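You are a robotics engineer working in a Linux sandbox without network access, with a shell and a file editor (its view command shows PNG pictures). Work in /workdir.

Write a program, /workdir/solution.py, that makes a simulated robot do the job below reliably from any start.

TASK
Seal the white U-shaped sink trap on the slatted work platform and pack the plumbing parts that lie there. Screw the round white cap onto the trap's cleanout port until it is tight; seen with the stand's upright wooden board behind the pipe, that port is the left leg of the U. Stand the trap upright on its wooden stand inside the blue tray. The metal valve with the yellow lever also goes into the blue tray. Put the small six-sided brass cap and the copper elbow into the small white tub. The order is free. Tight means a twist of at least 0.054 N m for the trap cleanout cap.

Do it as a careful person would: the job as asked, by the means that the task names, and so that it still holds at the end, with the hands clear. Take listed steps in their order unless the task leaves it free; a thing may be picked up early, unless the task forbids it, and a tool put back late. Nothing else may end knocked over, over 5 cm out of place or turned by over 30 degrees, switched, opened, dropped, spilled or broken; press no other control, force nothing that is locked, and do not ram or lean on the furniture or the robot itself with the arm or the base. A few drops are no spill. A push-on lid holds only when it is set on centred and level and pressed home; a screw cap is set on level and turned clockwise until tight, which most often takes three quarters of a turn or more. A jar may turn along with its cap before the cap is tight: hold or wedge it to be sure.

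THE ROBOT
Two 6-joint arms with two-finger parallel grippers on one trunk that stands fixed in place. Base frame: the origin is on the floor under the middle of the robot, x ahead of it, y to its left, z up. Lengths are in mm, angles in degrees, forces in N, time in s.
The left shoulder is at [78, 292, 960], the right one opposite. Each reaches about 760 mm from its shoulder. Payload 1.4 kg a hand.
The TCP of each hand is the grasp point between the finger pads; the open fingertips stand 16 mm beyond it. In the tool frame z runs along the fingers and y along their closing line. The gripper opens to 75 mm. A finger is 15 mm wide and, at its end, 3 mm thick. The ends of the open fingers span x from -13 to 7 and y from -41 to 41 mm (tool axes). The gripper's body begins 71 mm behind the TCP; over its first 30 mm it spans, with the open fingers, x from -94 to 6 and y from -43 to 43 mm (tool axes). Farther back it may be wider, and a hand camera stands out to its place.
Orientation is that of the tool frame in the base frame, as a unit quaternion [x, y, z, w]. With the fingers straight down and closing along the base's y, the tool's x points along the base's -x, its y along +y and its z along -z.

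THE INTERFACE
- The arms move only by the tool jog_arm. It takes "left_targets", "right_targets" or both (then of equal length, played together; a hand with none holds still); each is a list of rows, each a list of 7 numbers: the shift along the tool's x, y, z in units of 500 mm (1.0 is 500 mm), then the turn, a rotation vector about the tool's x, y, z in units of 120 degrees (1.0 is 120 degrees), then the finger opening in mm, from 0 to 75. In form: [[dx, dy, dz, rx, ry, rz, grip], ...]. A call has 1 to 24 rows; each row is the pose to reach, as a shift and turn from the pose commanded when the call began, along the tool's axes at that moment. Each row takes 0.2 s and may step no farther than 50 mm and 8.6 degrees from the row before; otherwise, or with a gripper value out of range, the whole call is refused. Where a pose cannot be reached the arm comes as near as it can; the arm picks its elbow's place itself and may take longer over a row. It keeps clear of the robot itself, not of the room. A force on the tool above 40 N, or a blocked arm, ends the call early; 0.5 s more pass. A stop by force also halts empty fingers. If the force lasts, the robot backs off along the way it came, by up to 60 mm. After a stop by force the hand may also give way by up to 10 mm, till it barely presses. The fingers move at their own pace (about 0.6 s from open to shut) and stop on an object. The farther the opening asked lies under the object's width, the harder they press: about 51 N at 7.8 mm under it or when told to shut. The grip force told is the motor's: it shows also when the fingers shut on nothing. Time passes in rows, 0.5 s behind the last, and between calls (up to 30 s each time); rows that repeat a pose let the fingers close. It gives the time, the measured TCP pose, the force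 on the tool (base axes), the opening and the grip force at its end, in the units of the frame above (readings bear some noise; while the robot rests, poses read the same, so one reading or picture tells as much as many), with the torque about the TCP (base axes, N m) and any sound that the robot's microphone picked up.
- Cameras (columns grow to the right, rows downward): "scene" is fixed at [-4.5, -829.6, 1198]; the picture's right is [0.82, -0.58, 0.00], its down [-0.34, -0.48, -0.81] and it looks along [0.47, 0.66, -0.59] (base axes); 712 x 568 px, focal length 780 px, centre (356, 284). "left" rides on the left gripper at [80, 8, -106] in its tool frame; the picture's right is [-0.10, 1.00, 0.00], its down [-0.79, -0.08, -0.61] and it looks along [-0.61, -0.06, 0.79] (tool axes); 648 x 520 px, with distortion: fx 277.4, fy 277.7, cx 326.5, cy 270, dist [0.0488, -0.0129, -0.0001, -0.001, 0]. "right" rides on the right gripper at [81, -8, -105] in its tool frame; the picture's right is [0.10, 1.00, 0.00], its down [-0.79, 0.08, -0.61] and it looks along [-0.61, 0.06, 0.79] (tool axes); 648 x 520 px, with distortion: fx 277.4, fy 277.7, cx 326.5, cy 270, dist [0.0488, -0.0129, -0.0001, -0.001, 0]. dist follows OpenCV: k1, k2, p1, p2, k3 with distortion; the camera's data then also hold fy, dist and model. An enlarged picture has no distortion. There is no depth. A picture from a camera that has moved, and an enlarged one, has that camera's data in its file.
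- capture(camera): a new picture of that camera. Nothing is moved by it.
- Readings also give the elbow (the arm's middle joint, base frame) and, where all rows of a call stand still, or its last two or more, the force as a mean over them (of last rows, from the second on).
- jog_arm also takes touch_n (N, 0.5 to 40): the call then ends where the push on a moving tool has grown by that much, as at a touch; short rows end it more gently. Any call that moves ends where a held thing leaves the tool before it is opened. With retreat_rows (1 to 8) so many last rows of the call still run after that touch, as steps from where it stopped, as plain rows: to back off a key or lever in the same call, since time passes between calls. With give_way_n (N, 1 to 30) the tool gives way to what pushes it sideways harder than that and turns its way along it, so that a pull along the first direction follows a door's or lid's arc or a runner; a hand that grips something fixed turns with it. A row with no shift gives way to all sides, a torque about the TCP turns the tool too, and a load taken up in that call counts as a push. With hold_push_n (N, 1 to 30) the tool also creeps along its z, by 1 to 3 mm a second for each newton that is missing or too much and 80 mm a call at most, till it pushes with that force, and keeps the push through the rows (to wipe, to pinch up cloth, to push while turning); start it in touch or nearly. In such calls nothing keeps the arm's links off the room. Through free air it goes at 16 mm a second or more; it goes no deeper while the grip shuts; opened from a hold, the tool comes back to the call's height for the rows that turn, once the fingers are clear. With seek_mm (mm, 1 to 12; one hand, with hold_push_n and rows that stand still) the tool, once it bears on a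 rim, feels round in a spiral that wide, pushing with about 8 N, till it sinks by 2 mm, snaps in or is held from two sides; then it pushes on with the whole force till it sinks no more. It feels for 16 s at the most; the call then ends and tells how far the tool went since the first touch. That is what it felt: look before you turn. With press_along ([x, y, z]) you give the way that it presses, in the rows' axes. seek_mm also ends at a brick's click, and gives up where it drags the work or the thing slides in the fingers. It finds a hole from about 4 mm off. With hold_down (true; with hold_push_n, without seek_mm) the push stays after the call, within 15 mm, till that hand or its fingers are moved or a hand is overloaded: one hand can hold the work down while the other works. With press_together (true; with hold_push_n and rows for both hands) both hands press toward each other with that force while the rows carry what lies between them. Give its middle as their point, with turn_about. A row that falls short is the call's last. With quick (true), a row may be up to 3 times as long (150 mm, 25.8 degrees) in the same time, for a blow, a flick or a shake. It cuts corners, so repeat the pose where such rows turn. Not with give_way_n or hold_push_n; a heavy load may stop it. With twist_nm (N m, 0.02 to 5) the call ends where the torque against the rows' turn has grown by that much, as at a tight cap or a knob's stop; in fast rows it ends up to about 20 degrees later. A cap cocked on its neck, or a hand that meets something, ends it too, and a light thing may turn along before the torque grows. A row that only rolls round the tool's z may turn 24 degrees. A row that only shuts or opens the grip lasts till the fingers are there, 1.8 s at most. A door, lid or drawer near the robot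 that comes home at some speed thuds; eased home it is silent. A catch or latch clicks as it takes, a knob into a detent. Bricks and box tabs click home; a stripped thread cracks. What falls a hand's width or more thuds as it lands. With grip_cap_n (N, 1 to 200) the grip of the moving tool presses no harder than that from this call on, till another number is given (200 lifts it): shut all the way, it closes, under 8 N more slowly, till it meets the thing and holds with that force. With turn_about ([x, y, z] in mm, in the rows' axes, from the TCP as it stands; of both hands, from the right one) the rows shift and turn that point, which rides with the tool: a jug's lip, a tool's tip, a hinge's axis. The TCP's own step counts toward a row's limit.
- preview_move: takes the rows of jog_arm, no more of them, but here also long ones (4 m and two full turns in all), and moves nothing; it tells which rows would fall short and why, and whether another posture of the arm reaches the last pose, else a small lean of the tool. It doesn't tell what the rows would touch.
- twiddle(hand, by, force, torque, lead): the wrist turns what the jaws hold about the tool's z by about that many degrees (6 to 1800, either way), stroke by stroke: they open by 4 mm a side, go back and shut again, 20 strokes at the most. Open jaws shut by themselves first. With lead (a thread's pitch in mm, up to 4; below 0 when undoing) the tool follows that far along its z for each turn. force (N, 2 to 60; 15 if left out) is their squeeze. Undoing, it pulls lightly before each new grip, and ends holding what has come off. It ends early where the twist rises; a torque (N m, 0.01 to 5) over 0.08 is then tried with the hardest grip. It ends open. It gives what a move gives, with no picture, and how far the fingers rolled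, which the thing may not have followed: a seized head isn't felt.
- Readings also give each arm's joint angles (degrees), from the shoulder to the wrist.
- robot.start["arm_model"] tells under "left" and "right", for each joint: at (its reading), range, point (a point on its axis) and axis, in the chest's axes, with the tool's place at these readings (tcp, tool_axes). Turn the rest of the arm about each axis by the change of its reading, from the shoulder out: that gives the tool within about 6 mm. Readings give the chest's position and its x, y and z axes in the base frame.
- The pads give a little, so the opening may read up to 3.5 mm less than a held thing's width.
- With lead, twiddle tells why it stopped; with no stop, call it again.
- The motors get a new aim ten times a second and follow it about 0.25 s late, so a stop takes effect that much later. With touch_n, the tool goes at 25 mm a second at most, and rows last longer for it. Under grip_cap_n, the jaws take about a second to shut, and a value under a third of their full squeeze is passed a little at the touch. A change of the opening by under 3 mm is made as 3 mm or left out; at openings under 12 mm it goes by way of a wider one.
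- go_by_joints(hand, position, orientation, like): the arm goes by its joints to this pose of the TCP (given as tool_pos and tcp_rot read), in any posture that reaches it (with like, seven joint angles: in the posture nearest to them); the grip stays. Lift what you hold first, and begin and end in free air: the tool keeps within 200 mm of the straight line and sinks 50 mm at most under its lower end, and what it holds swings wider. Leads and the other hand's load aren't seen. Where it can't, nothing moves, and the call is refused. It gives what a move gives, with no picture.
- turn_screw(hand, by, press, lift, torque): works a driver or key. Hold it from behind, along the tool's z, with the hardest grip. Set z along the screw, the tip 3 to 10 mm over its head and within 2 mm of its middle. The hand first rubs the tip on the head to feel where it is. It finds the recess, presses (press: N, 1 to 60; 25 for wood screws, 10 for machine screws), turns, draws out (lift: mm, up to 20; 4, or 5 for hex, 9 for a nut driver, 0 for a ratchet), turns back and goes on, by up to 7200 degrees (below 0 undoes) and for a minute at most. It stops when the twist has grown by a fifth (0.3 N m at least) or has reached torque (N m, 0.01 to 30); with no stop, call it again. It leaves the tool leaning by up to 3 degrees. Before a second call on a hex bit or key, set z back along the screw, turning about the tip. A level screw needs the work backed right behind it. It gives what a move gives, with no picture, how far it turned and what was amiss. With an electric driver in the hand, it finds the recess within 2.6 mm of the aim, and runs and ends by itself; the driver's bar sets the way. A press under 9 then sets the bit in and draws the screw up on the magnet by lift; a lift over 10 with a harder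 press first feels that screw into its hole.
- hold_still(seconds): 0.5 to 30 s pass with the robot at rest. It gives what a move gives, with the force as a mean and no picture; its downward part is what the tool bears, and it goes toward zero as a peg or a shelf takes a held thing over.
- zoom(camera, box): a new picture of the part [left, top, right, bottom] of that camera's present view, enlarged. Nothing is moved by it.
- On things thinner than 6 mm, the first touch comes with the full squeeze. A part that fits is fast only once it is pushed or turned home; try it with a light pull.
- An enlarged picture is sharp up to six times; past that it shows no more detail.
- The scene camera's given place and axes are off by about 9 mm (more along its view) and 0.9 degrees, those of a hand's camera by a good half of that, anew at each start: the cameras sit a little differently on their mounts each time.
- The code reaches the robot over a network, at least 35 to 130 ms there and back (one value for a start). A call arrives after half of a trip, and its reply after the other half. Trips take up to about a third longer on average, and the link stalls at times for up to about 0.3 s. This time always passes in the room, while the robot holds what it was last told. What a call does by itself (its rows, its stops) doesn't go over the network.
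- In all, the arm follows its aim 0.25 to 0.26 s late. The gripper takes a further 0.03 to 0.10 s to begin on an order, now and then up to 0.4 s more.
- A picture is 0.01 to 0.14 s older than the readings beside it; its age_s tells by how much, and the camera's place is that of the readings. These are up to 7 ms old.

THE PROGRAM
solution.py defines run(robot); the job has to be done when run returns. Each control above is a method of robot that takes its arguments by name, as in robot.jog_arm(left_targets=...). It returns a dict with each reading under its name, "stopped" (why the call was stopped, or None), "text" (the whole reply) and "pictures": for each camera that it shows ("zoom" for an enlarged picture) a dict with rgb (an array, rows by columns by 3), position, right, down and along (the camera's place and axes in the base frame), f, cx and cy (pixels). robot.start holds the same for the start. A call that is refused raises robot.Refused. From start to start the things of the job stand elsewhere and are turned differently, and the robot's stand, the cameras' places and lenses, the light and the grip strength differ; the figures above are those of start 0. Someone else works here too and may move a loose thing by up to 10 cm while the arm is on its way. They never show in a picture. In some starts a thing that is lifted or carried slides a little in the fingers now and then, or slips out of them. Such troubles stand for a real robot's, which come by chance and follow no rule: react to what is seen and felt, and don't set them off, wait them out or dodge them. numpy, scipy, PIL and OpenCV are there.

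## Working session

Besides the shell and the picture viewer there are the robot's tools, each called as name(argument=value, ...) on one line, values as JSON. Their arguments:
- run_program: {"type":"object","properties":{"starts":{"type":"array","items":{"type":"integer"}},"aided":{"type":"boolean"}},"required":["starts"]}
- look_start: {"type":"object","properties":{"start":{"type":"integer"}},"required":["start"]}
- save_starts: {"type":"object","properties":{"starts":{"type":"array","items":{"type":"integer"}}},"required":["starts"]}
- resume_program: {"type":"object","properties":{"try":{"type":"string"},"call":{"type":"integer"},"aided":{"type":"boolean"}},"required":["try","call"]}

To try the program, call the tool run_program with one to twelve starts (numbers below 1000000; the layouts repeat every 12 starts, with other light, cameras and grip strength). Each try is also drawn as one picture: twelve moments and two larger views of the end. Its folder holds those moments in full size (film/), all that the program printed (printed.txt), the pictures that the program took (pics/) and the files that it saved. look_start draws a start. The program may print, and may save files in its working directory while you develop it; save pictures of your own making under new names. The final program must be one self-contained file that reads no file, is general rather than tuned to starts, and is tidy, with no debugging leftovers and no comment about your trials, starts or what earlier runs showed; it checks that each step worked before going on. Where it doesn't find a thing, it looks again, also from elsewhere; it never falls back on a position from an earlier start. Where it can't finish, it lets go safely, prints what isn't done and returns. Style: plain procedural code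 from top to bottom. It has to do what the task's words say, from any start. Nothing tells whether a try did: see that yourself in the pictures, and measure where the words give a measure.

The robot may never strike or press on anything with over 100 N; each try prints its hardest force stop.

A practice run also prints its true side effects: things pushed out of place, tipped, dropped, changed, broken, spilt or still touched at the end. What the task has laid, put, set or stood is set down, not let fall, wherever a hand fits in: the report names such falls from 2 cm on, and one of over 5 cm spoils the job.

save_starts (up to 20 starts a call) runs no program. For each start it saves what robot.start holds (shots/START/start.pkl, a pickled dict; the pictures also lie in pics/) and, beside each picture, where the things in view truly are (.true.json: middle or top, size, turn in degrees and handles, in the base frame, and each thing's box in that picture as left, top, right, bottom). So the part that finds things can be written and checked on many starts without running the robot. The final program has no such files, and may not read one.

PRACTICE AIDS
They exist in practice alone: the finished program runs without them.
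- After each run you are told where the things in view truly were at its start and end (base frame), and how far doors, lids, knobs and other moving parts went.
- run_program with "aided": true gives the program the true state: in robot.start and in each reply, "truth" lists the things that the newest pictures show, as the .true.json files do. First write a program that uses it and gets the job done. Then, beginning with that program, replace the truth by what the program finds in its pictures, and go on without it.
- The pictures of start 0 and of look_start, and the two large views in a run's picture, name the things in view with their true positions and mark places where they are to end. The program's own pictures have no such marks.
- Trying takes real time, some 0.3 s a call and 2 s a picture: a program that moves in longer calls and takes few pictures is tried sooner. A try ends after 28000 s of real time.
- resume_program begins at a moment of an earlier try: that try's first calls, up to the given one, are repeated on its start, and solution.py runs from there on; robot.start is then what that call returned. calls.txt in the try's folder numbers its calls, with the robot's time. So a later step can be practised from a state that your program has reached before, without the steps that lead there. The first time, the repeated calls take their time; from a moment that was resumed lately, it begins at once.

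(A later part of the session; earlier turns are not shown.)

```bash
cd /workdir && ./mk.sh final && awk 'length>120' solution.py; sed -n 176,321p src/a_geometry.py; sed -n 1,268p src/b_vision.py
```

```text
1676 solution.py
    for x, socket in ((PORT_X, (90, PORT_Z)), (47.5, (95, 120))):
        parts += [(prism(24, 21, socket, x), "white"),
                  (prism(24, 18.8, (socket[1] - 0.2, socket[1] + 0.05), x), "hollow"),
                  (prism(16, 19, (57, socket[0]), x), "white"),
                  (box((x - 23, x + 23), (-22.5, 22.5), (67, 75)), "clamp")]
    for piece in bend(27.5, 19, np.arange(180, 361, 30)):
        parts.append((piece[:, [0, 2, 1]] + [20, 0, 57], "white"))
    if cap is not None:
        parts.append((apply(cap, CAP), "white"))
    return make_shape(parts, 4, colour="white", band=(96, 118), repeat=360)


def valve_shape(roll=0):
    """The valve with its lever up, or rolled over till the lever rests on the ground."""
    ball = np.vstack([prism(16, 17.5 * np.sqrt(1 - k * k), [23.5 * k]) for k in np.linspace(-0.75, 0.75, 7)])
    parts = [(laid(prism(6, 15.7, (17.5 * end, 42.5 * end), phase=30), 17.8), "yellow") for end in (-1, 1)]
    parts += [(laid(prism(16, 8.5, (42.3 * end, 42.55 * end)), 17.8), "hollow") for end in (-1, 1)]
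    parts += [(laid(ball, 17.8), "steel"), (prism(12, 8, (30, 46)), "steel"), (prism(6, 5.8, (46, 52)), "steel"),
              (rounded_box(14, 8.6, 4, (48, 53)) + [28, 0, 0], "yellow")]
    rolled = shift(0, 0, 17.8) @ turn("x", roll) @ shift(0, 0, -17.8)
    parts = [(apply(rolled, corners), colour) for corners, colour in parts]
    return make_shape(parts, 2.5, colour="yellow", band=(14, 26), repeat=360)


def brass_shape(lying=False):
    if lying:
        return make_shape([(laid(prism(6, 14.7, (-10, 10), phase=30), 13), "yellow")], 2, colour="yellow",
                          band=(8, 18), repeat=180)
    return make_shape([(prism(6, 14.7, (0, 20), phase=30), "yellow")], 2, colour="yellow", band=(2, 18), repeat=60)


def elbow_shape():
    socket = laid(prism(16, 12.5, (-24, -11.2)), 12.5) + [0, 11.2, 0]
    neck = laid(prism(16, 11.9, (-11.2, -3.8)), 12.5) + [0, 11.2, 0]
    pieces = [socket, socket[:, [1, 0, 2]], neck, neck[:, [1, 0, 2]]]
    pieces += [piece + [-3.8, -3.8, 12.5] for piece in bend(15, 11.9, np.arange(0, 91, 30))]
    return make_shape([(piece, "copper") for piece in pieces], 2.5, colour="copper", band=(10, 15), repeat=360)


PORT_X, PORT_Z = -7.5, 130  # mouth of the cleanout port on the trap
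FLOOR = 3                   # height of the containers' floors
CAP = prism(8, 27, (0, 18))
SHAPES = {
    "tray": container_shape(119.5, 79.5, 60, 4, "blue", 6),
    "tub": container_shape(49.5, 39.5, 50, 3, "white", 4),
    "trap": trap_shape(),
    "valve": valve_shape(),
    "elbow": elbow_shape(),
    "white cap": make_shape([(CAP, "white")], 2.5, colour="white", band=(2, 16), repeat=45),
    "brass cap": brass_shape(),
}
SLATS, SLAT_HALF, PLATFORM_HALF = 48.6 * np.arange(-3, 4), 18.8, (165, 500)

# One finger in the tool's axes, y counted from its pad.
FINGER_OUTLINE = np.array([[7.7, 21.9, -51.5], [7, 6.4, -12.9], [6.5, 1.9, 14.6], [4.6, 0, 16], [-5.7, 0, 15.9],
                           [-18.1, -0.2, 0.6], [-32, 0.7, -15.5], [-49.2, 1.6, -36.4]])
FINGER = [np.vstack([box((-5.7, 6.5), (0, 2), [16]), box((-30, 7), (0, 6.4), [-13])]),
          np.vstack([box((-30, 7), (0, 6.4), [-13]), box((-62, 8), (0, 22), [-51]), box((-72, 8), (0, 23), [-62])]),
          box((-94, 8), (0, 23), (-71, -62))]


def gripper_parts(opening):
    fingers = [(part + [0, opening / 2, 0]) * [1, side, 1] for part in FINGER for side in (-1, 1)]
    return fingers + [box((-94, 10), (-43, 43), (-115, -66))]


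@cache
def hand_points(opening):
    """Points on the edges of the gripper, the wrist, and the camera with its stalk."""
    camera = apply(shift(87, 0, -115) @ turn("y", -38), box((-13, 13), (-21, 21), (-13, 13)))
    parts = gripper_parts(opening) + [camera, box((0, 80), (-14, 14), (-131, -119)), prism(6, 36, (-240, -115), -44)]
    return make_shape([(part, "black") for part in parts], 8)["points"]


# ---------------------------------------------------------------- kinematics

JOINT_LOW = np.array([-110, -86, 17, -86.5, -86, -116.5])
JOINT_HIGH = np.array([110, 116, 168, 86.5, 86, 116.5])
TRUNK = 158  # the forearm's end has to stay this far ahead of the arm's base

# An arm's calibration: pose of its base, joint offsets, sag under gravity, and present play.
CALIBRATION_GUESS = np.r_[np.zeros(12), 0, 0, 0, 0.8, 0.3, 0, np.zeros(6)]
CALIBRATION_SPREAD = np.r_[80, 15, 15, 1.2, 1.2, 2.5, 0.1, 2, 2, 2.5, 2, 2, 0.01, 0.5, 0.5, 0.5, 0.3, 0.01,
                           0.05, 0.12, 0.15, 0.25, 0.25, 0.3]


def chain(joints):
    """Pose of the TCP relative to the arm's base."""
    yaw, shoulder, elbow, pitch, swing, roll = np.moveaxis(joints, -1, 0)
    return (turn("z", yaw) @ shift(20, 0, 0) @ turn("y", shoulder - 90) @ shift(264, 0, 0) @ turn("y", elbow)
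            @ shift(245, 0, 60) @ turn("y", pitch) @ shift(74, 0, 0) @ turn("z", swing) @ turn("y", 90)
            @ turn("z", roll) @ shift(44, 0, 166.3))


def unchain(pose):
    """Joint angles for a pose relative to the arm's base; NaN beyond the arm's length."""
    wrist = pose @ [-44, 0, -166.3, 1]
    yaw = np.degrees(np.arctan2(wrist[..., 1], wrist[..., 0]))
    axes = turn("z", -yaw) @ pose
    swing = np.arcsin(np.clip(axes[..., 1, 2], -1, 1))
    dip = np.arctan2(-axes[..., 2, 2], axes[..., 0, 2])
    roll = np.arctan2(axes[..., 1, 0], axes[..., 1, 1])
    out = np.hypot(wrist[..., 0], wrist[..., 1]) - 20 - 74 * np.cos(dip)
    up = wrist[..., 2] + 74 * np.sin(dip)
    forearm = np.hypot(245, 60)
    cosine = (out ** 2 + up ** 2 - 264 ** 2 - forearm ** 2) / (2 * 264 * forearm)
    fold = np.arccos(np.where(abs(cosine) <= 1, cosine, np.nan))
    rise = np.arctan2(up, out) + np.arctan2(forearm * np.sin(fold), 264 + forearm * cosine)
    elbow = fold + np.arctan2(60, 245)
    return np.degrees(np.stack([np.radians(yaw), np.pi / 2 - rise, elbow, dip + rise - elbow, swing, roll], -1))


def joint_error(joints, calibration):
    """True joint angles less the read ones."""
    _, shoulder, elbow, pitch, swing, _ = np.moveaxis(np.radians(joints), -1, 0)
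    load = np.sin(np.stack([0 * swing, shoulder, shoulder + elbow, shoulder + elbow + pitch, -swing, 0 * swing], -1))
    return calibration[..., 6:12] + calibration[..., 12:18] * load + calibration[..., 18:]


def true_pose(joints, calibration):
    return motion(calibration[..., :6]) @ chain(joints + joint_error(joints, calibration))


def tool_pose(hand):
    return true_pose(ARMS[hand]["joints"], ARMS[hand]["calibration"])


def joints_for(hand, pose):
    """The readings at which the TCP truly has this pose."""
    calibration = ARMS[hand]["calibration"]
    joints = unchain(inv(motion(calibration[:6])) @ pose)
    return joints - joint_error(joints - joint_error(joints, calibration), calibration)


def slack(joints):
    """Degrees left to the nearest joint limit, or to the trunk; negative where the pose cannot be reached."""
    yaw, shoulder, elbow = np.moveaxis(np.radians(joints[..., :3]), -1, 0)
    ahead = np.cos(yaw) * (20 + 264 * np.sin(shoulder) + 245 * np.sin(shoulder + elbow) - 60 * np.cos(shoulder + elbow))
    limits = np.minimum(joints - JOINT_LOW, JOINT_HIGH - joints).min(-1)
    return np.nan_to_num(np.minimum(limits, (ahead - TRUNK) / 2), nan=-99)


def pointing(position, yaw, tilt=0):
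    """Tool pose with the fingers down, their tips swung out toward yaw by tilt."""
    return shift(*position) @ turn("z", yaw) @ turn("y", 180 - np.asarray(tilt, float))


# ---------------------------------------------------------------- pictures

def sample(image, pixels):
    flat = pixels.reshape(-1, 2).astype(np.float32)
    table = np.zeros((len(flat) // 512 + 1, 512, 2), np.float32)
    table.reshape(-1, 2)[:len(flat)] = flat
    values = cv2.remap(image, table, None, cv2.INTER_LINEAR).reshape(-1, *image.shape[2:])
    return values[:len(flat)].reshape(pixels.shape[:-1] + image.shape[2:])


def project(view, pose, points):
    """Pixels of points whose frame has this pose in the camera's axes."""
    local = apply(pose, points)
    return local[..., :2] / np.maximum(local[..., 2:], 5) * view["focal"] + view["centre"]


def paint(image, view, pose, parts, value, rim=0):
    """Fill the silhouettes of convex parts."""
    for corners in parts:
        if apply(pose, corners)[:, 2].min() > 5:
            hull = cv2.convexHull(project(view, pose, corners).round().astype(np.int32))
            cv2.fillConvexPoly(image, hull, value)
            if rim:
                cv2.polylines(image, [hull], True, value, 2 * rim)


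def make_view(picture):
    """The undistorted picture with the images that edges are sought in."""
    focal = np.array([picture["f"], picture.get("fy", picture["f"])])
    centre = np.array([picture["cx"], picture["cy"]])
    lens = np.array([[focal[0], 0, centre[0]], [0, focal[1], centre[1]], [0, 0, 1]])
    distortion = np.array(picture.get("dist", np.zeros(5)), float)
    rgb = np.asarray(picture["rgb"], np.float32)
    valid = cv2.undistort(np.ones(rgb.shape[:2], np.float32), lens, distortion)
    rgb = cv2.GaussianBlur(cv2.undistort(rgb, lens, distortion), (0, 0), 0.6)
    warmth = rgb[..., 0] - 0.7 * rgb[..., 2]
    return dict(focal=focal, centre=centre, tone=np.log(rgb + 4), dark=-np.log(rgb.mean(2) + 10),
                warmth=warmth / max(np.percentile(warmth, 90), 10),
                clear=cv2.erode(valid, np.ones((7, 7), np.uint8), borderValue=0).round())


def contrast(image, pixels, normals, gap=0.8):
    """Step across an edge: signed in a grey image, its size in a colour image."""
    step = sample(image, pixels - gap * normals) - sample(image, pixels + gap * normals)
    return step if image.ndim == 2 else norm(step, axis=-1)


def edge_pixels(view, pose, points, directions):
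    pixels = project(view, pose, points)
    along = unit(project(view, pose, points + 0.1 * directions) - pixels)
    return pixels, along[..., ::-1] * [-1, 1]


def nearest_edges(image, pixels, normals, reach, faint):
    """How far along each normal the picture's edge lies, and whether there is one."""
    steps = np.linspace(-1, 1, 25)
    strength = contrast(image, pixels[:, None] + (reach[:, None] * steps)[..., None] * normals[:, None],
                        normals[:, None])
    rows = np.arange(len(pixels))
    peak = (strength[:, 1:-1] >= strength[:, :-2]) & (strength[:, 1:-1] > strength[:, 2:])
    merit = np.minimum(strength, 3 * faint + 0.2 * strength) * np.exp(-steps ** 2)
    best = np.where(peak, merit[:, 1:-1], -9).argmax(1) + 1
    before, top, after = (strength[rows, best + k] for k in (-1, 0, 1))
    fine = np.clip(0.5 * (before - after) / np.minimum(before - 2 * top + after, -1e-6), -1, 1)
    return reach * (steps[best] + fine / 12), peak.any(1) & (top > faint)


def fit_edges(view, image, faint, model, placing, state, prior, reaches, noise):
    """Adjust a state till the model's edges lie on the picture's.

    placing(state) is the model's pose in the camera's axes, model(pose) its edges, and prior the
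    expected state with its information matrix. Returns the state, its information, and the offset
    in pixels of each edge point in view (9 where no edge is found).
    """
    expected, information = prior
    known, offsets = information, np.zeros(0)
    for reach in reaches:
        pose = placing(state)
        points, directions = model(pose)
        pixels, normals = edge_pixels(view, pose, points, directions)
        seen = sample(view["clear"], pixels) > 0.99
        if seen.sum() < 8:
            return state, information, np.zeros(0)
        points, pixels, normals = points[seen], pixels[seen], normals[seen]
        reach = np.clip(reach * view["focal"][0] / apply(pose, points)[:, 2], 2.5, 24)
        offsets, found = nearest_edges(image, pixels, normals, reach, faint)
        targets = pixels + offsets[:, None] * normals
        for _ in range(3):
            probes = state + np.vstack([0 * state, 1e-3 * np.eye(len(state))])
            misses = ((project(view, placing(probes), points) - targets) * normals).sum(-1)
            slopes = (misses[1:] - misses[0]) / 1e-3
            weighted = slopes * found / (noise * (1 + (misses[0] / (0.35 * reach)) ** 2)) ** 2
            known = weighted @ slopes.T + information
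            state = state - np.linalg.solve(known, weighted @ misses[0] + information @ (state - expected))
        offsets = np.where(found, abs(misses[0]), 9)
    return state, known, offsets


def prior_of(expected, spread):
    return np.asarray(expected, float), np.diag(1 / np.square(spread))


# ---------------------------------------------------------------- calibration

def finger_edges(opening):
    points, directions = [], []
    for side in (-1, 1):
        corners = ((FINGER_OUTLINE + [0, opening / 2, 0]) * [1, side, 1])[::side]
        for start, end in zip(corners, corners[1:]):
            for share in np.linspace(0.15, 0.85, int(norm(end - start) / 3) + 1):
                points.append(start + share * (end - start))
                directions.append(unit(end - start))
    return np.array(points), np.array(directions)


def calibrate_mount(hand, view):
    """Find where the camera sits on the gripper from the outline of the open fingers."""
    arm = ARMS[hand]
    edges = finger_edges(arm["opening"])
    sideways = np.arange(-15, 15.1, 1.5)
    shifts = np.stack(grid(sideways, sideways, np.arange(-36, 36.1, 3), [0], [0], [0]), -1)

    def placing(state):
        return motion(state) @ inv(arm["mount"])

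    normals = edge_pixels(view, placing(np.zeros(6)), *edges)[1]
    merit = np.clip(contrast(view["dark"], project(view, placing(shifts), edges[0]), normals, 2.5), -0.5, 0.5)
    state, _, offsets = fit_edges(view, view["dark"], 0.1, lambda pose: edges, placing, shifts[merit.mean(1).argmax()],
                                  prior_of(np.zeros(6), [4, 4, 10, 0.35, 0.35, 0.35]), (2, 1.5, 1, 1), 0.7)
    if (offsets < 0.7).sum() < 0.6 * len(edges[0]):
        raise Trouble(f"the {hand} fingers are not recognised in their picture")
    arm["mount"] = inv(placing(state))


def slat_edges(eye):
    """The slats' long edges that show well from the eye, directed so that the wood lies on the same side of each."""
    slat, side, angle = grid(SLATS, (-1, 1), np.radians(np.arange(-70, 70.1, 1.25)))
    x = slat + side * SLAT_HALF
    y = eye[1] + np.hypot(x - eye[0], eye[2]) * np.tan(angle)
    near = side * (eye[0] - x) > 0  # a rounded edge shows lower on the camera's side
    keep = (abs(y) < PLATFORM_HALF[1] - 5) & (abs(x - eye[0]) < 3.2 * eye[2]) & ~(near & (abs(x) > SLATS[-1]))
    return np.stack([x, y, -1.0 - near], -1)[keep], np.outer(side, [0, 1, 0])[keep]


def search_platform(view, camera):
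    """Rough camera pose over the slats, for a camera known to some degrees and a platform somewhere ahead."""
    slopes = np.stack([cv2.Sobel(view["warmth"], cv2.CV_32F, *order) for order in ((1, 0), (0, 1))], -1)
    size = norm(slopes, axis=-1) * view["clear"]
    rows, columns = np.nonzero(size > np.percentile(size, 90))
    pixels, across = np.stack([columns, rows], -1)[::4], unit(slopes[rows, columns])[::4]
    rays, beside, ahead = (np.c_[(p - view["centre"]) / view["focal"], np.ones(len(p))] @ camera[:3, :3].T
                           for p in (pixels, pixels + across[:, ::-1] * [-1, 1], pixels + across))
    planes = unit(np.cross(rays, beside))
    useful = (abs(planes[:, 1]) < 0.2) & (unit(rays)[:, 2] < -0.3)
    rays, rising = rays[useful], np.sign(((ahead - rays) * planes).sum(-1) * planes[:, 0])[useful]
    slat, side = grid(SLATS, (-1, 1))
    comb = np.exp(-0.5 * ((np.arange(-200, 201, 2)[:, None] - slat - side * SLAT_HALF) / 2.5) ** 2) @ -side
    tilts = np.arange(-7, 7.1, 1.75)
    best = -np.inf, camera
    for spin in motion(np.stack(grid([0], [0], [0], tilts, tilts, np.arange(-7, 7.1, 0.875)), -1)):
        x = camera[0, 3] - camera[2, 3] * (rays @ spin[0, :3]) / (rays @ spin[2, :3])
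        votes = np.correlate(np.bincount(np.clip(x / 2 + 176.5, 0, 352).astype(int), rising, 353)[1:-1], comb)
        if votes.max() > best[0]:
            place = camera[:3, 3] - [2 * votes.argmax() - 150, 0, 0]
            best = votes.max(), shift(*place) @ spin @ shift(*-camera[:3, 3]) @ camera
    return best[1]


def platform_middle(view, camera):
    """The x and y of the middle of the slats, for a camera that may be out by whole slats and along them."""
    xs, ys = (SLATS[1] - SLATS[0]) * np.arange(-5, 6), np.arange(-800, 801, 4)
    slat, y, side = grid(xs, ys, (-1, 1))
    pixels, normals = edge_pixels(view, inv(camera), np.stack([slat + side * SLAT_HALF, y, 0 * y - 1], -1),
                                  np.outer(side, [0, 1, 0]))
    steps = np.clip(contrast(view["warmth"], pixels, normals, 1.2), -0.1, 0.1) - 0.015
    votes = (steps * sample(view["clear"], pixels)).reshape(len(xs), len(ys), 2).sum(-1)
    votes = cv2.blur(votes, (PLATFORM_HALF[1] // 2 + 1, len(SLATS)), borderType=cv2.BORDER_CONSTANT)
    i, j = np.unravel_index(votes.argmax(), votes.shape)
    return xs[i], ys[j]


def align(hand, view):
    """Match the picture to the slats, update the arm's calibration and set the view's camera pose."""
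    arm, bare = ARMS[hand], dict(view, clear=view["clear"].copy())
    expected, doubt = arm["calibration"].copy(), arm["doubt"].copy()
    expected[18:] = doubt[18:] = doubt[:, 18:] = 0
    doubt[18:, 18:] = np.diag(CALIBRATION_SPREAD[18:] ** 2)
    doubt[:3, :3] += np.diag([0.1, 1, 0.1])

    def placing(state):
        return inv(true_pose(arm["joints"], state) @ arm["mount"])

    def fit(state, reaches=(14, 8, 4, 3)):
        state, known, offsets = fit_edges(bare, view["warmth"], 0.08, lambda pose: slat_edges(inv(pose)[:3, 3]),
                                          placing, state, (expected, inv(doubt)), reaches, 3)
        matched = (offsets < 0.8).sum()
        return state, known, matched * (matched > max(40, 0.45 * (offsets < 9).sum()))

    camera = inv(placing(expected))
    if arm["aligned"]:
        for name in THINGS.keys() - {arm["held"]}:
            paint(bare["clear"], view, inv(camera) @ THINGS[name], corners_of(name), 0, 2)
        draws = np.random.default_rng(0).normal(size=(1000, len(expected))) * np.linspace(0, 1.5, 1000)[:, None]
        guesses = expected + draws @ np.linalg.cholesky(doubt).T
        points, directions = slat_edges(camera[:3, 3])
        pixels, normals = edge_pixels(view, inv(camera), points, directions)
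        seen = np.flatnonzero(sample(bare["clear"], pixels) > 0.99)[::3]
        steps = contrast(view["warmth"], project(view, placing(guesses), points[seen]), normals[seen], 1.5)
        best = guesses[steps.clip(-0.2, 0.2).sum(1).argmax()]
        state, known, matched = max(fit(expected), fit(best, (4, 3, 2, 2)), key=lambda result: result[2])
    else:
        rough = search_platform(view, camera) @ inv(camera) @ motion(expected[:6])
        state, known, matched = fit(np.r_[between(np.eye(4), rough), expected[6:]])
        if matched:
            state[:2] -= platform_middle(view, inv(placing(state)))
            expected[1] = state[1]
            state, known, matched = fit(state)
    if matched:
        arm.update(calibration=state, doubt=inv(known), aligned=True)
    view.update(aligned=bool(matched), camera=tool_pose(hand) @ arm["mount"])


# ---------------------------------------------------------------- finding things

RARITY = dict(white=0, blue=0.7, yellow=1, copper=1)  # how surely a colour belongs to a thing


def add_colours(hand, view):
    """How much each pixel looks like each material (0 to 1), judged against the platform's wood."""
    tint = view["tone"] - view["tone"][..., 1:2] * np.float32([1, 0, 1])
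    slat, x, y = grid(SLATS, (-10, 0, 10), np.arange(-490, 491, 4))
    pixels = project(view, inv(view["camera"]), np.stack([slat + x, y, 0 * y], -1))
    wood, woods = sample(tint, pixels[sample(view["clear"], pixels) > 0.99]), ARMS[hand]["woods"]
    if len(wood) and view["aligned"]:
        woods.append(np.median(wood[np.argsort(wood[:, 0] - wood[:, 2])[len(wood) // 4:]], axis=0))
    if woods:
        usual, leeway = np.median(woods, axis=0), np.float32([0.03, 0.3, 0.03])
        tint -= np.clip(woods[-1], usual - leeway, usual + leeway)
    red, green, blue = cv2.split(cv2.GaussianBlur(tint, (0, 0), 0.8))
    cool = (blue - red) / 2
    view["colours"] = dict(
        white=ramp(cool, 0.05, 0.11) * ramp(cool, 0.33, 0.26) * ramp(green, -1.1, -0.7),
        blue=ramp(cool, 0.22, 0.34) * ramp(green, -2, -1.6),
        yellow=ramp(-blue - red, 0.04, 0.16) * ramp(-blue, 0.06, 0.16),
        copper=ramp(red + 0.4 * blue, 0.03, 0.09) * ramp(green, -1.6, -1.1))


def corners_of(name):
    return [corners for corners, _ in SHAPES[name]["parts"]]


def add_edge_maps(view):
    """For each of eight level directions, how much an edge of that direction lies near each pixel."""
    right, down = (cv2.Sobel(view["tone"], cv2.CV_32F, *order, scale=0.25) for order in ((1, 0), (0, 1)))
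    xx, xy, yy = (cv2.GaussianBlur(product.sum(2), (0, 0), 0.7) for product in (right ** 2, right * down, down ** 2))
    angle = 0.5 * np.arctan2(2 * xy, xx - yy)
    rows, columns = np.indices(angle.shape)
    offset = (columns - view["centre"][0]) * np.cos(angle) + (rows - view["centre"][1]) * np.sin(angle)
    planes = np.stack([np.cos(angle), np.sin(angle), -offset / view["focal"][0]], -1) @ view["camera"][:3, :3].T
    heading = np.arctan2(planes[..., 0], -planes[..., 1])
    strength = ramp(np.sqrt(np.hypot(xx - yy, 2 * xy)), 0.05, 0.16) * (1 - 0.5 * np.sin(heading) ** 60)
    width = 2 * int(np.clip(2.7 * view["focal"][0] / view["camera"][2, 3], 1, 4)) + 1
    spread = cv2.getStructuringElement(cv2.MORPH_ELLIPSE, (width, width))
    maps = [cv2.dilate((strength * np.cos(heading - k * np.pi / 8) ** 8).astype(np.float32), spread) for k in range(8)]
    view["edge maps"] = np.stack(maps, -1)
```

```bash
cd /workdir && cat src/d_plan.py
```

```text
# ---------------------------------------------------------------- planning

HOMES = {"elbow": "tub", "brass cap": "tub", "valve": "tray", "trap": "tray"}
MAP_HALF = np.array([360, 660])   # of the obstacle map, which has a cell for each mm
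PINCH, STRETCH = 8, 13            # how far beyond the TCP things are taken: as a rule, and at the edge of reach
OPEN_TO_TAKE, OPEN_TO_LEAVE = 18, 8
FALLS = np.array([0, 8, 16, 30])  # things are let go above the floor only where the hand has no room
FALL_COSTS = (0, 12, 35, 300)
RELAY_COST = 60                   # of setting a thing down on the way and taking it anew
TILTS = (0, 10, 20, 27, 34, 40, 45, 50)


def pinches(point, yaws, tilts, width, cost=0, beyond=PINCH, skews=0):
    """Tool poses on a thing before and after the fingers shut; fingers that come askew turn the thing square."""
    return [(*(pointing(point, [yaw + skew, yaw], tilt) @ shift(0, 0, -beyond)), width, cost + 0.3 * abs(tilt))
            for yaw, tilt, skew in zip(*grid(yaws, tilts, skews))]


def grasp_table(*groups):
    return dict(zip(("poses", "squared", "widths", "costs"), map(np.array, zip(*sum(groups, [])))))


def trap_grasps(cap=None):
    """The trap is taken by its port, or by the cap once that is on."""
    if cap is None:
        return grasp_table(pinches((PORT_X, 0, 115), (-30, 0, 30, 150, 180, 210), TILTS[:6], 42),
                           pinches((PORT_X, 0, 118), (-50, 50, 135, 225), (30, 40, 50), 42, 150))
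    return grasp_table(pinches((PORT_X, 0, cap[2, 3] + 8), yaw_of(cap) + FLATS, TILTS[:6], 50))


def valve_grasps():
    """The valve is taken by its body or an end; failing that, lengthwise by its stem and lever."""
    groups = [pinches((0, 0, 17), (0, 180), (-15,) + TILTS, 35),
              pinches((17, 0, 50), (90, 270), (10, 25, 40, 50, 55, 60), 50, 250),
              pinches((17, 0, 50), (90, 270), (50, 55, 60), 50, 330, STRETCH)]
    for end in (-33, 0, 17), (33, 0, 17):
        groups += [pinches(end, (0, 180), TILTS, 27, 15),
                   pinches(end, (0, 180), TILTS, 27, 150, skews=(-18, 18)),
                   pinches(end, (0, 180), (45, 50), 27, 200, STRETCH, skews=(-18, 0, 18))]
    return grasp_table(*groups)


FLATS = 22.5 + 45 * np.arange(8)
GRASPS = {
    "trap": trap_grasps(),
    "valve": valve_grasps(),
    "white cap": grasp_table(pinches((0, 0, 12), FLATS, TILTS[:5], 50)),
    "brass cap": grasp_table(pinches((0, 0, 15), range(0, 360, 60), (-15,) + TILTS, 26)),
    "elbow": grasp_table(pinches((-17, 11.2, 14), (0, 180), TILTS, 25), pinches((11.2, -17, 14), (90, 270), TILTS, 25)),
}


def tipped_postures():
    """The shapes and grasps of things that have fallen over."""
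    by_end = grasp_table(pinches((-33, 0, 17), (0, 180), TILTS, 29, 15),
                         pinches((-33, 0, 17), (0, 180), TILTS, 29, 150, skews=(-18, 18)),
                         pinches((35, 0, 19), (0, 180), TILTS, 27, 200))
    by_ends_or_sides = grasp_table(pinches((0, 0, 15), (90, 270), (-15,) + TILTS, 21),
                                   pinches((0, 0, 14), (0, 180), (-15,) + TILTS, 28, 15))
    return {"valve": [(valve_shape(roll), by_end) for roll in (-105, 105)],
            "brass cap": [(brass_shape(lying=True), by_ends_or_sides)]}


POSTURES = {name: [(SHAPES[name], GRASPS[name])] + tipped for name, tipped in tipped_postures().items()}


def spots(xs, ys, zs, yaws):
    x, y, z, yaw = grid(xs, ys, zs, yaws)
    return shift(x, y, z) @ turn("z", yaw)


def some(mask, count):
    """Up to count indices, spread evenly over those where the mask holds."""
    return np.random.default_rng(0).permutation(np.flatnonzero(mask))[:count]


def obstacle_map(things, without=None):
    """Heights of the obstacles and, for each height, every cell's distance from what is at least that high."""
    heights = np.zeros(2 * MAP_HALF, np.uint8)
    for name in things.keys() - {without}:
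        layer = np.zeros_like(heights)
        for corners, colour in sorted(SHAPES[name]["parts"], key=lambda part: part[0][:, 2].max()):
            corners = apply(things[name], corners)
            hull = cv2.convexHull((corners[:, :2] + MAP_HALF)[:, ::-1].round().astype(np.int32))
            if colour != "hollow" or "room" in SHAPES[name]:
                cv2.fillConvexPoly(layer, hull, FLOOR if colour == "hollow" else 3 * int(corners[:, 2].max() / 3 + 2))
        heights = np.maximum(heights, layer)
    levels = np.unique(heights)
    distances = [cv2.distanceTransform(np.uint8(heights < level), cv2.DIST_L2, 5).clip(0, 99).astype(np.uint8)
                 for level in [*levels, 255]]
    return levels, np.array(distances)


def clearance(obstacles, poses, points):
    """For each pose, the least level distance between the points and an obstacle."""
    levels, distances = obstacles
    layer_at = np.searchsorted(levels, np.arange(256)).astype(np.int32)
    gaps = np.zeros(len(poses))
    for first in range(0, len(poses), 200):
        part = poses[first:first + 200].astype(np.float32)
        x, y, z = (part[:, k] @ np.c_[points, np.ones(len(points))].T.astype(np.float32) for k in range(3))
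        i, j = ((value + half + 0.5).clip(0, 2 * half - 1).astype(np.int32) for value, half in zip((x, y), MAP_HALF))
        gaps[first:first + 200] = distances[layer_at[z.clip(0, 255).astype(np.int32)], i, j].min(1)
    return gaps


def footprint(name):
    """Points on and within a thing's outline from above, just over the floor that it stands on."""
    above, ground = np.array([1.0, 1, 5000]), np.stack(grid(*[np.arange(-120, 121, 15)] * 2, [0]), -1)
    edge = outline(SHAPES[name], above)[0] * [1, 1, 0]
    edge = edge[np.unique(edge // 5, axis=0, return_index=True)[1]]
    return np.vstack([edge, ground[hidden(SHAPES[name], above, ground)]]) + [0, 0, FLOOR + 2]


def crowding(gap):
    return np.where(gap >= 2, 250 / np.clip(gap, 2, 25) - 10, np.inf)


def strain(hand, poses):
    """Cost of poses near the arm's limits; a stretched arm gains little reach and is less exact."""
    joints = joints_for(hand, poses)
    left = np.fmin(slack(joints), (joints[..., 2] - JOINT_LOW[2]) / 3)
    return np.where(left > 0, 100 / (np.clip(left, 0, 19) + 1) - 5 + 45 * ramp(joints[..., 2], 40, 17), np.inf)


def grasp_costs(hand, obstacles, places, grasps, wider, onward=shift(0, 0, 70)):
    """Cost of each grasp (columns) on a thing in each place (rows), where the arm must also reach onward from it."""
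    tools = places[:, None] @ grasps["poses"]
    costs = strain(hand, tools)
    able = np.isfinite(costs)
    costs[able] += 0.5 * strain(hand, onward @ tools[able])
    for width in np.unique(grasps["widths"]):
        able = np.isfinite(costs) & (grasps["widths"] == width)
        costs[able] += crowding(clearance(obstacles, tools[able], hand_points(min(width + wider, 75))))
    return costs


def port_axis():
    return (THINGS["trap"] @ shift(PORT_X, 0, 0))[:2, 3]


def about_port(degrees):
    """A clockwise turn about the axis of the trap's port."""
    axis = shift(*port_axis(), 0)
    return axis @ turn("z", -np.asarray(degrees, float)) @ inv(axis)


def platform_places(name):
    """Free places on the middle of the platform, each on a slat. Places are given in the frame of their anchor."""
    places = spots(SLATS[1:-1], np.arange(-280, 281, 28), [0], np.arange(0, SHAPES[name]["repeat"], 22.5))
    reach = abs(apply(places, footprint(name))[..., 0]).max(1)
    costs = 3 * crowding(clearance(obstacle_map(THINGS, name), places, footprint(name)) / 2)
    keep = some(np.isfinite(costs) & (reach < PLATFORM_HALF[0]), 900)
    return dict(anchor=None, places=places[keep], costs=costs[keep])


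def screwing_cost(places):
    """How awkward it is to screw the cap on with the trap in each of these places."""
    ports = places @ shift(PORT_X, 0, PORT_Z + 20)
    costs = []
    for hand in SIDE:
        outward = ports[:, :2, 3] - ARMS[hand]["calibration"][:2]
        yaws = np.degrees(np.arctan2(outward[:, 1], outward[:, 0]))
        costs.append(sum(strain(hand, pointing(ports[:, :3, 3].T, yaws + roll)) for roll in (-70, 0, 70)))
    obstacles = obstacle_map(THINGS, "trap")
    swept = [places @ shift(PORT_X, 0, 0) @ turn("z", angle) @ shift(-PORT_X, 0, 0) for angle in (0, -20, -40)]
    gap = np.min([clearance(obstacles, poses, footprint("trap")) for poses in swept], axis=0)
    return 2 * np.min(costs, axis=0) + crowding(np.maximum(gap, 2))


def working_places():
    """Places for the trap where the cap is easily screwed on, the nearer the better."""
    goal = platform_places("trap")
    distance = norm(goal["places"][:, :2, 3] - THINGS["trap"][:2, 3], axis=1)
    return dict(goal, costs=goal["costs"] + screwing_cost(goal["places"]) + 0.1 * distance)


def port_places():
    places = spots([PORT_X], [0], [PORT_Z + 12], np.arange(0, 45, 7.5))
    return dict(anchor="trap", places=places, costs=np.zeros(len(places)))


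def is_packed(name):
    if name not in THINGS or HOMES.get(name) not in THINGS:
        return False
    x, y, z = (inv(THINGS[HOMES[name]]) @ THINGS[name])[:3, 3]
    return (np.abs([x, y]) < SHAPES[HOMES[name]]["room"]).all() and z < 40


def home_places(name, partner=None):
    """Places for a thing in its container that leave room for a partner that is still to come."""
    home, room = THINGS[HOMES[name]], SHAPES[HOMES[name]]["room"]
    xs, ys = (np.linspace(-half, half, 2 * int(half ** 0.5 * 2) + 1) for half in room)
    places = spots(xs, ys, [FLOOR] if name == "trap" else FLOOR + FALLS, np.arange(0, SHAPES[name]["repeat"], 15))
    places = places[(abs(apply(places, footprint(name))[..., :2]).max(1) < np.subtract(room, 2)).all(1)]
    places = places[some(np.ones(len(places)), 12000)]
    costs = crowding(clearance(obstacle_map(THINGS, name), home @ places, footprint(name)))
    costs += np.interp(places[:, 2, 3] - FLOOR, FALLS, FALL_COSTS)
    if partner:
        costs += partner_costs(name, home @ shift(0, 0, FLOOR - places[:, 2, 3]) @ places, partner)
    keep = np.argsort(costs)[:min(2500, np.isfinite(costs).sum())]
    return dict(anchor=HOMES[name], places=places[keep], costs=costs[keep])


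def twins(name):
    """For each two grasps, whether they are one and the same on a thing that looks alike from several sides."""
    poses, spins = GRASPS[name]["poses"], turn("z", np.arange(0, 360, SHAPES[name]["repeat"]))
    return np.isclose(spins[:, None, None] @ poses[:, None], poses).all((-2, -1)).any(0)


def partner_costs(name, places, partner):
    """For each place of a thing, the least cost of then adding its partner."""
    goal, grasps = home_places(partner), GRASPS[partner]
    obstacles = obstacle_map(THINGS, partner)
    taking = [grasp_costs(hand, obstacles, THINGS[partner][None], grasps, OPEN_TO_TAKE) for hand in SIDE]
    taking = np.where(twins(partner), taking, np.inf).min(-1).clip(None, RELAY_COST + 30) + grasps["costs"]
    totals = np.min([leaving_costs(hand, partner, goal, obstacles) + costs for hand, costs in zip(SIDE, taking)], 0)
    alone, frames, best = obstacle_map({name: np.eye(4)}), inv(places), np.full(len(places), np.inf)
    for row in some(totals.min(1) < totals.min(initial=np.inf) + 120, 400):
        grasp, place = totals[row].argmin(), THINGS[goal["anchor"]] @ goal["places"][row]
        fingers = apply(grasps["poses"][grasp], hand_points(grasps["widths"][grasp] + OPEN_TO_LEAVE))
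        points = apply(place, np.vstack([footprint(partner), fingers]))
        open_ = (best > totals[row, grasp]) & (clearance(alone, frames, points[::12]) >= 2)
        gaps = clearance(alone, frames[open_], points[points[:, 2] < 65])
        best[open_] = np.minimum(best[open_], totals[row, grasp] + crowding(gaps))
    return best


def leaving_costs(hand, name, goal, obstacles, grasps=None):
    """Cost of leaving a thing in each place of a goal (rows) with each grasp (columns)."""
    places = THINGS.get(goal["anchor"], np.eye(4)) @ goal["places"]
    onward = about_port(60) if goal["anchor"] == "trap" else shift(0, 0, 70)
    return goal["costs"][:, None] + grasp_costs(hand, obstacles, places, grasps or GRASPS[name], OPEN_TO_LEAVE, onward)


def plan_step(name, goal):
    """The cheapest next step that takes a thing to a goal, or to a place from where it gets there."""
    obstacles, grasps, alike = obstacle_map(THINGS, name), GRASPS[name], twins(name)

    def onward_costs(places, leaving):
        return np.array([grasp_costs(hand, obstacles, places, grasps, OPEN_TO_TAKE) + grasps["costs"] + costs
                         for hand, costs in zip(SIDE, leaving)])

    def best_step(goal):
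        leaving = np.array([np.where(alike, leaving_costs(hand, name, goal, obstacles).min(0, initial=np.inf), np.inf)
                            for hand in SIDE])
        totals = onward_costs(THINGS[name][None], leaving.min(-1))[:, 0]
        hand, grasp = np.unravel_index(totals.argmin(), totals.shape)
        return dict(cost=totals.min(), name=name, hand=list(SIDE)[hand], goal=goal, choice=grasp,
                    grasp=grasps["poses"][grasp], width=grasps["widths"][grasp],
                    held_as=grasps["squared"][leaving[hand, grasp].argmin()]), leaving.min(-1)

    step, leaving = best_step(goal)
    if step["cost"] > np.min(leaving) + RELAY_COST:
        relay = platform_places(name)
        relay["costs"] += onward_costs(relay["places"], leaving).min((0, 2)) + RELAY_COST
        step = min(step, best_step(relay)[0], key=lambda step: step["cost"])
    return step
```

```bash
cd /workdir && rm -rf dev/src_v8 && cp -r src dev/src_v8 && cp solution.py dev/solution_v8.py && grep -n -E "truth|open\(|pickle|hook" solution.py; tail -3 solution.py
```

```text
    if not work(robot, 3, withdraw):
        attempt(robot, withdraw)
    print("Not done: " + "; ".join(undone) if undone else "All done.")
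```

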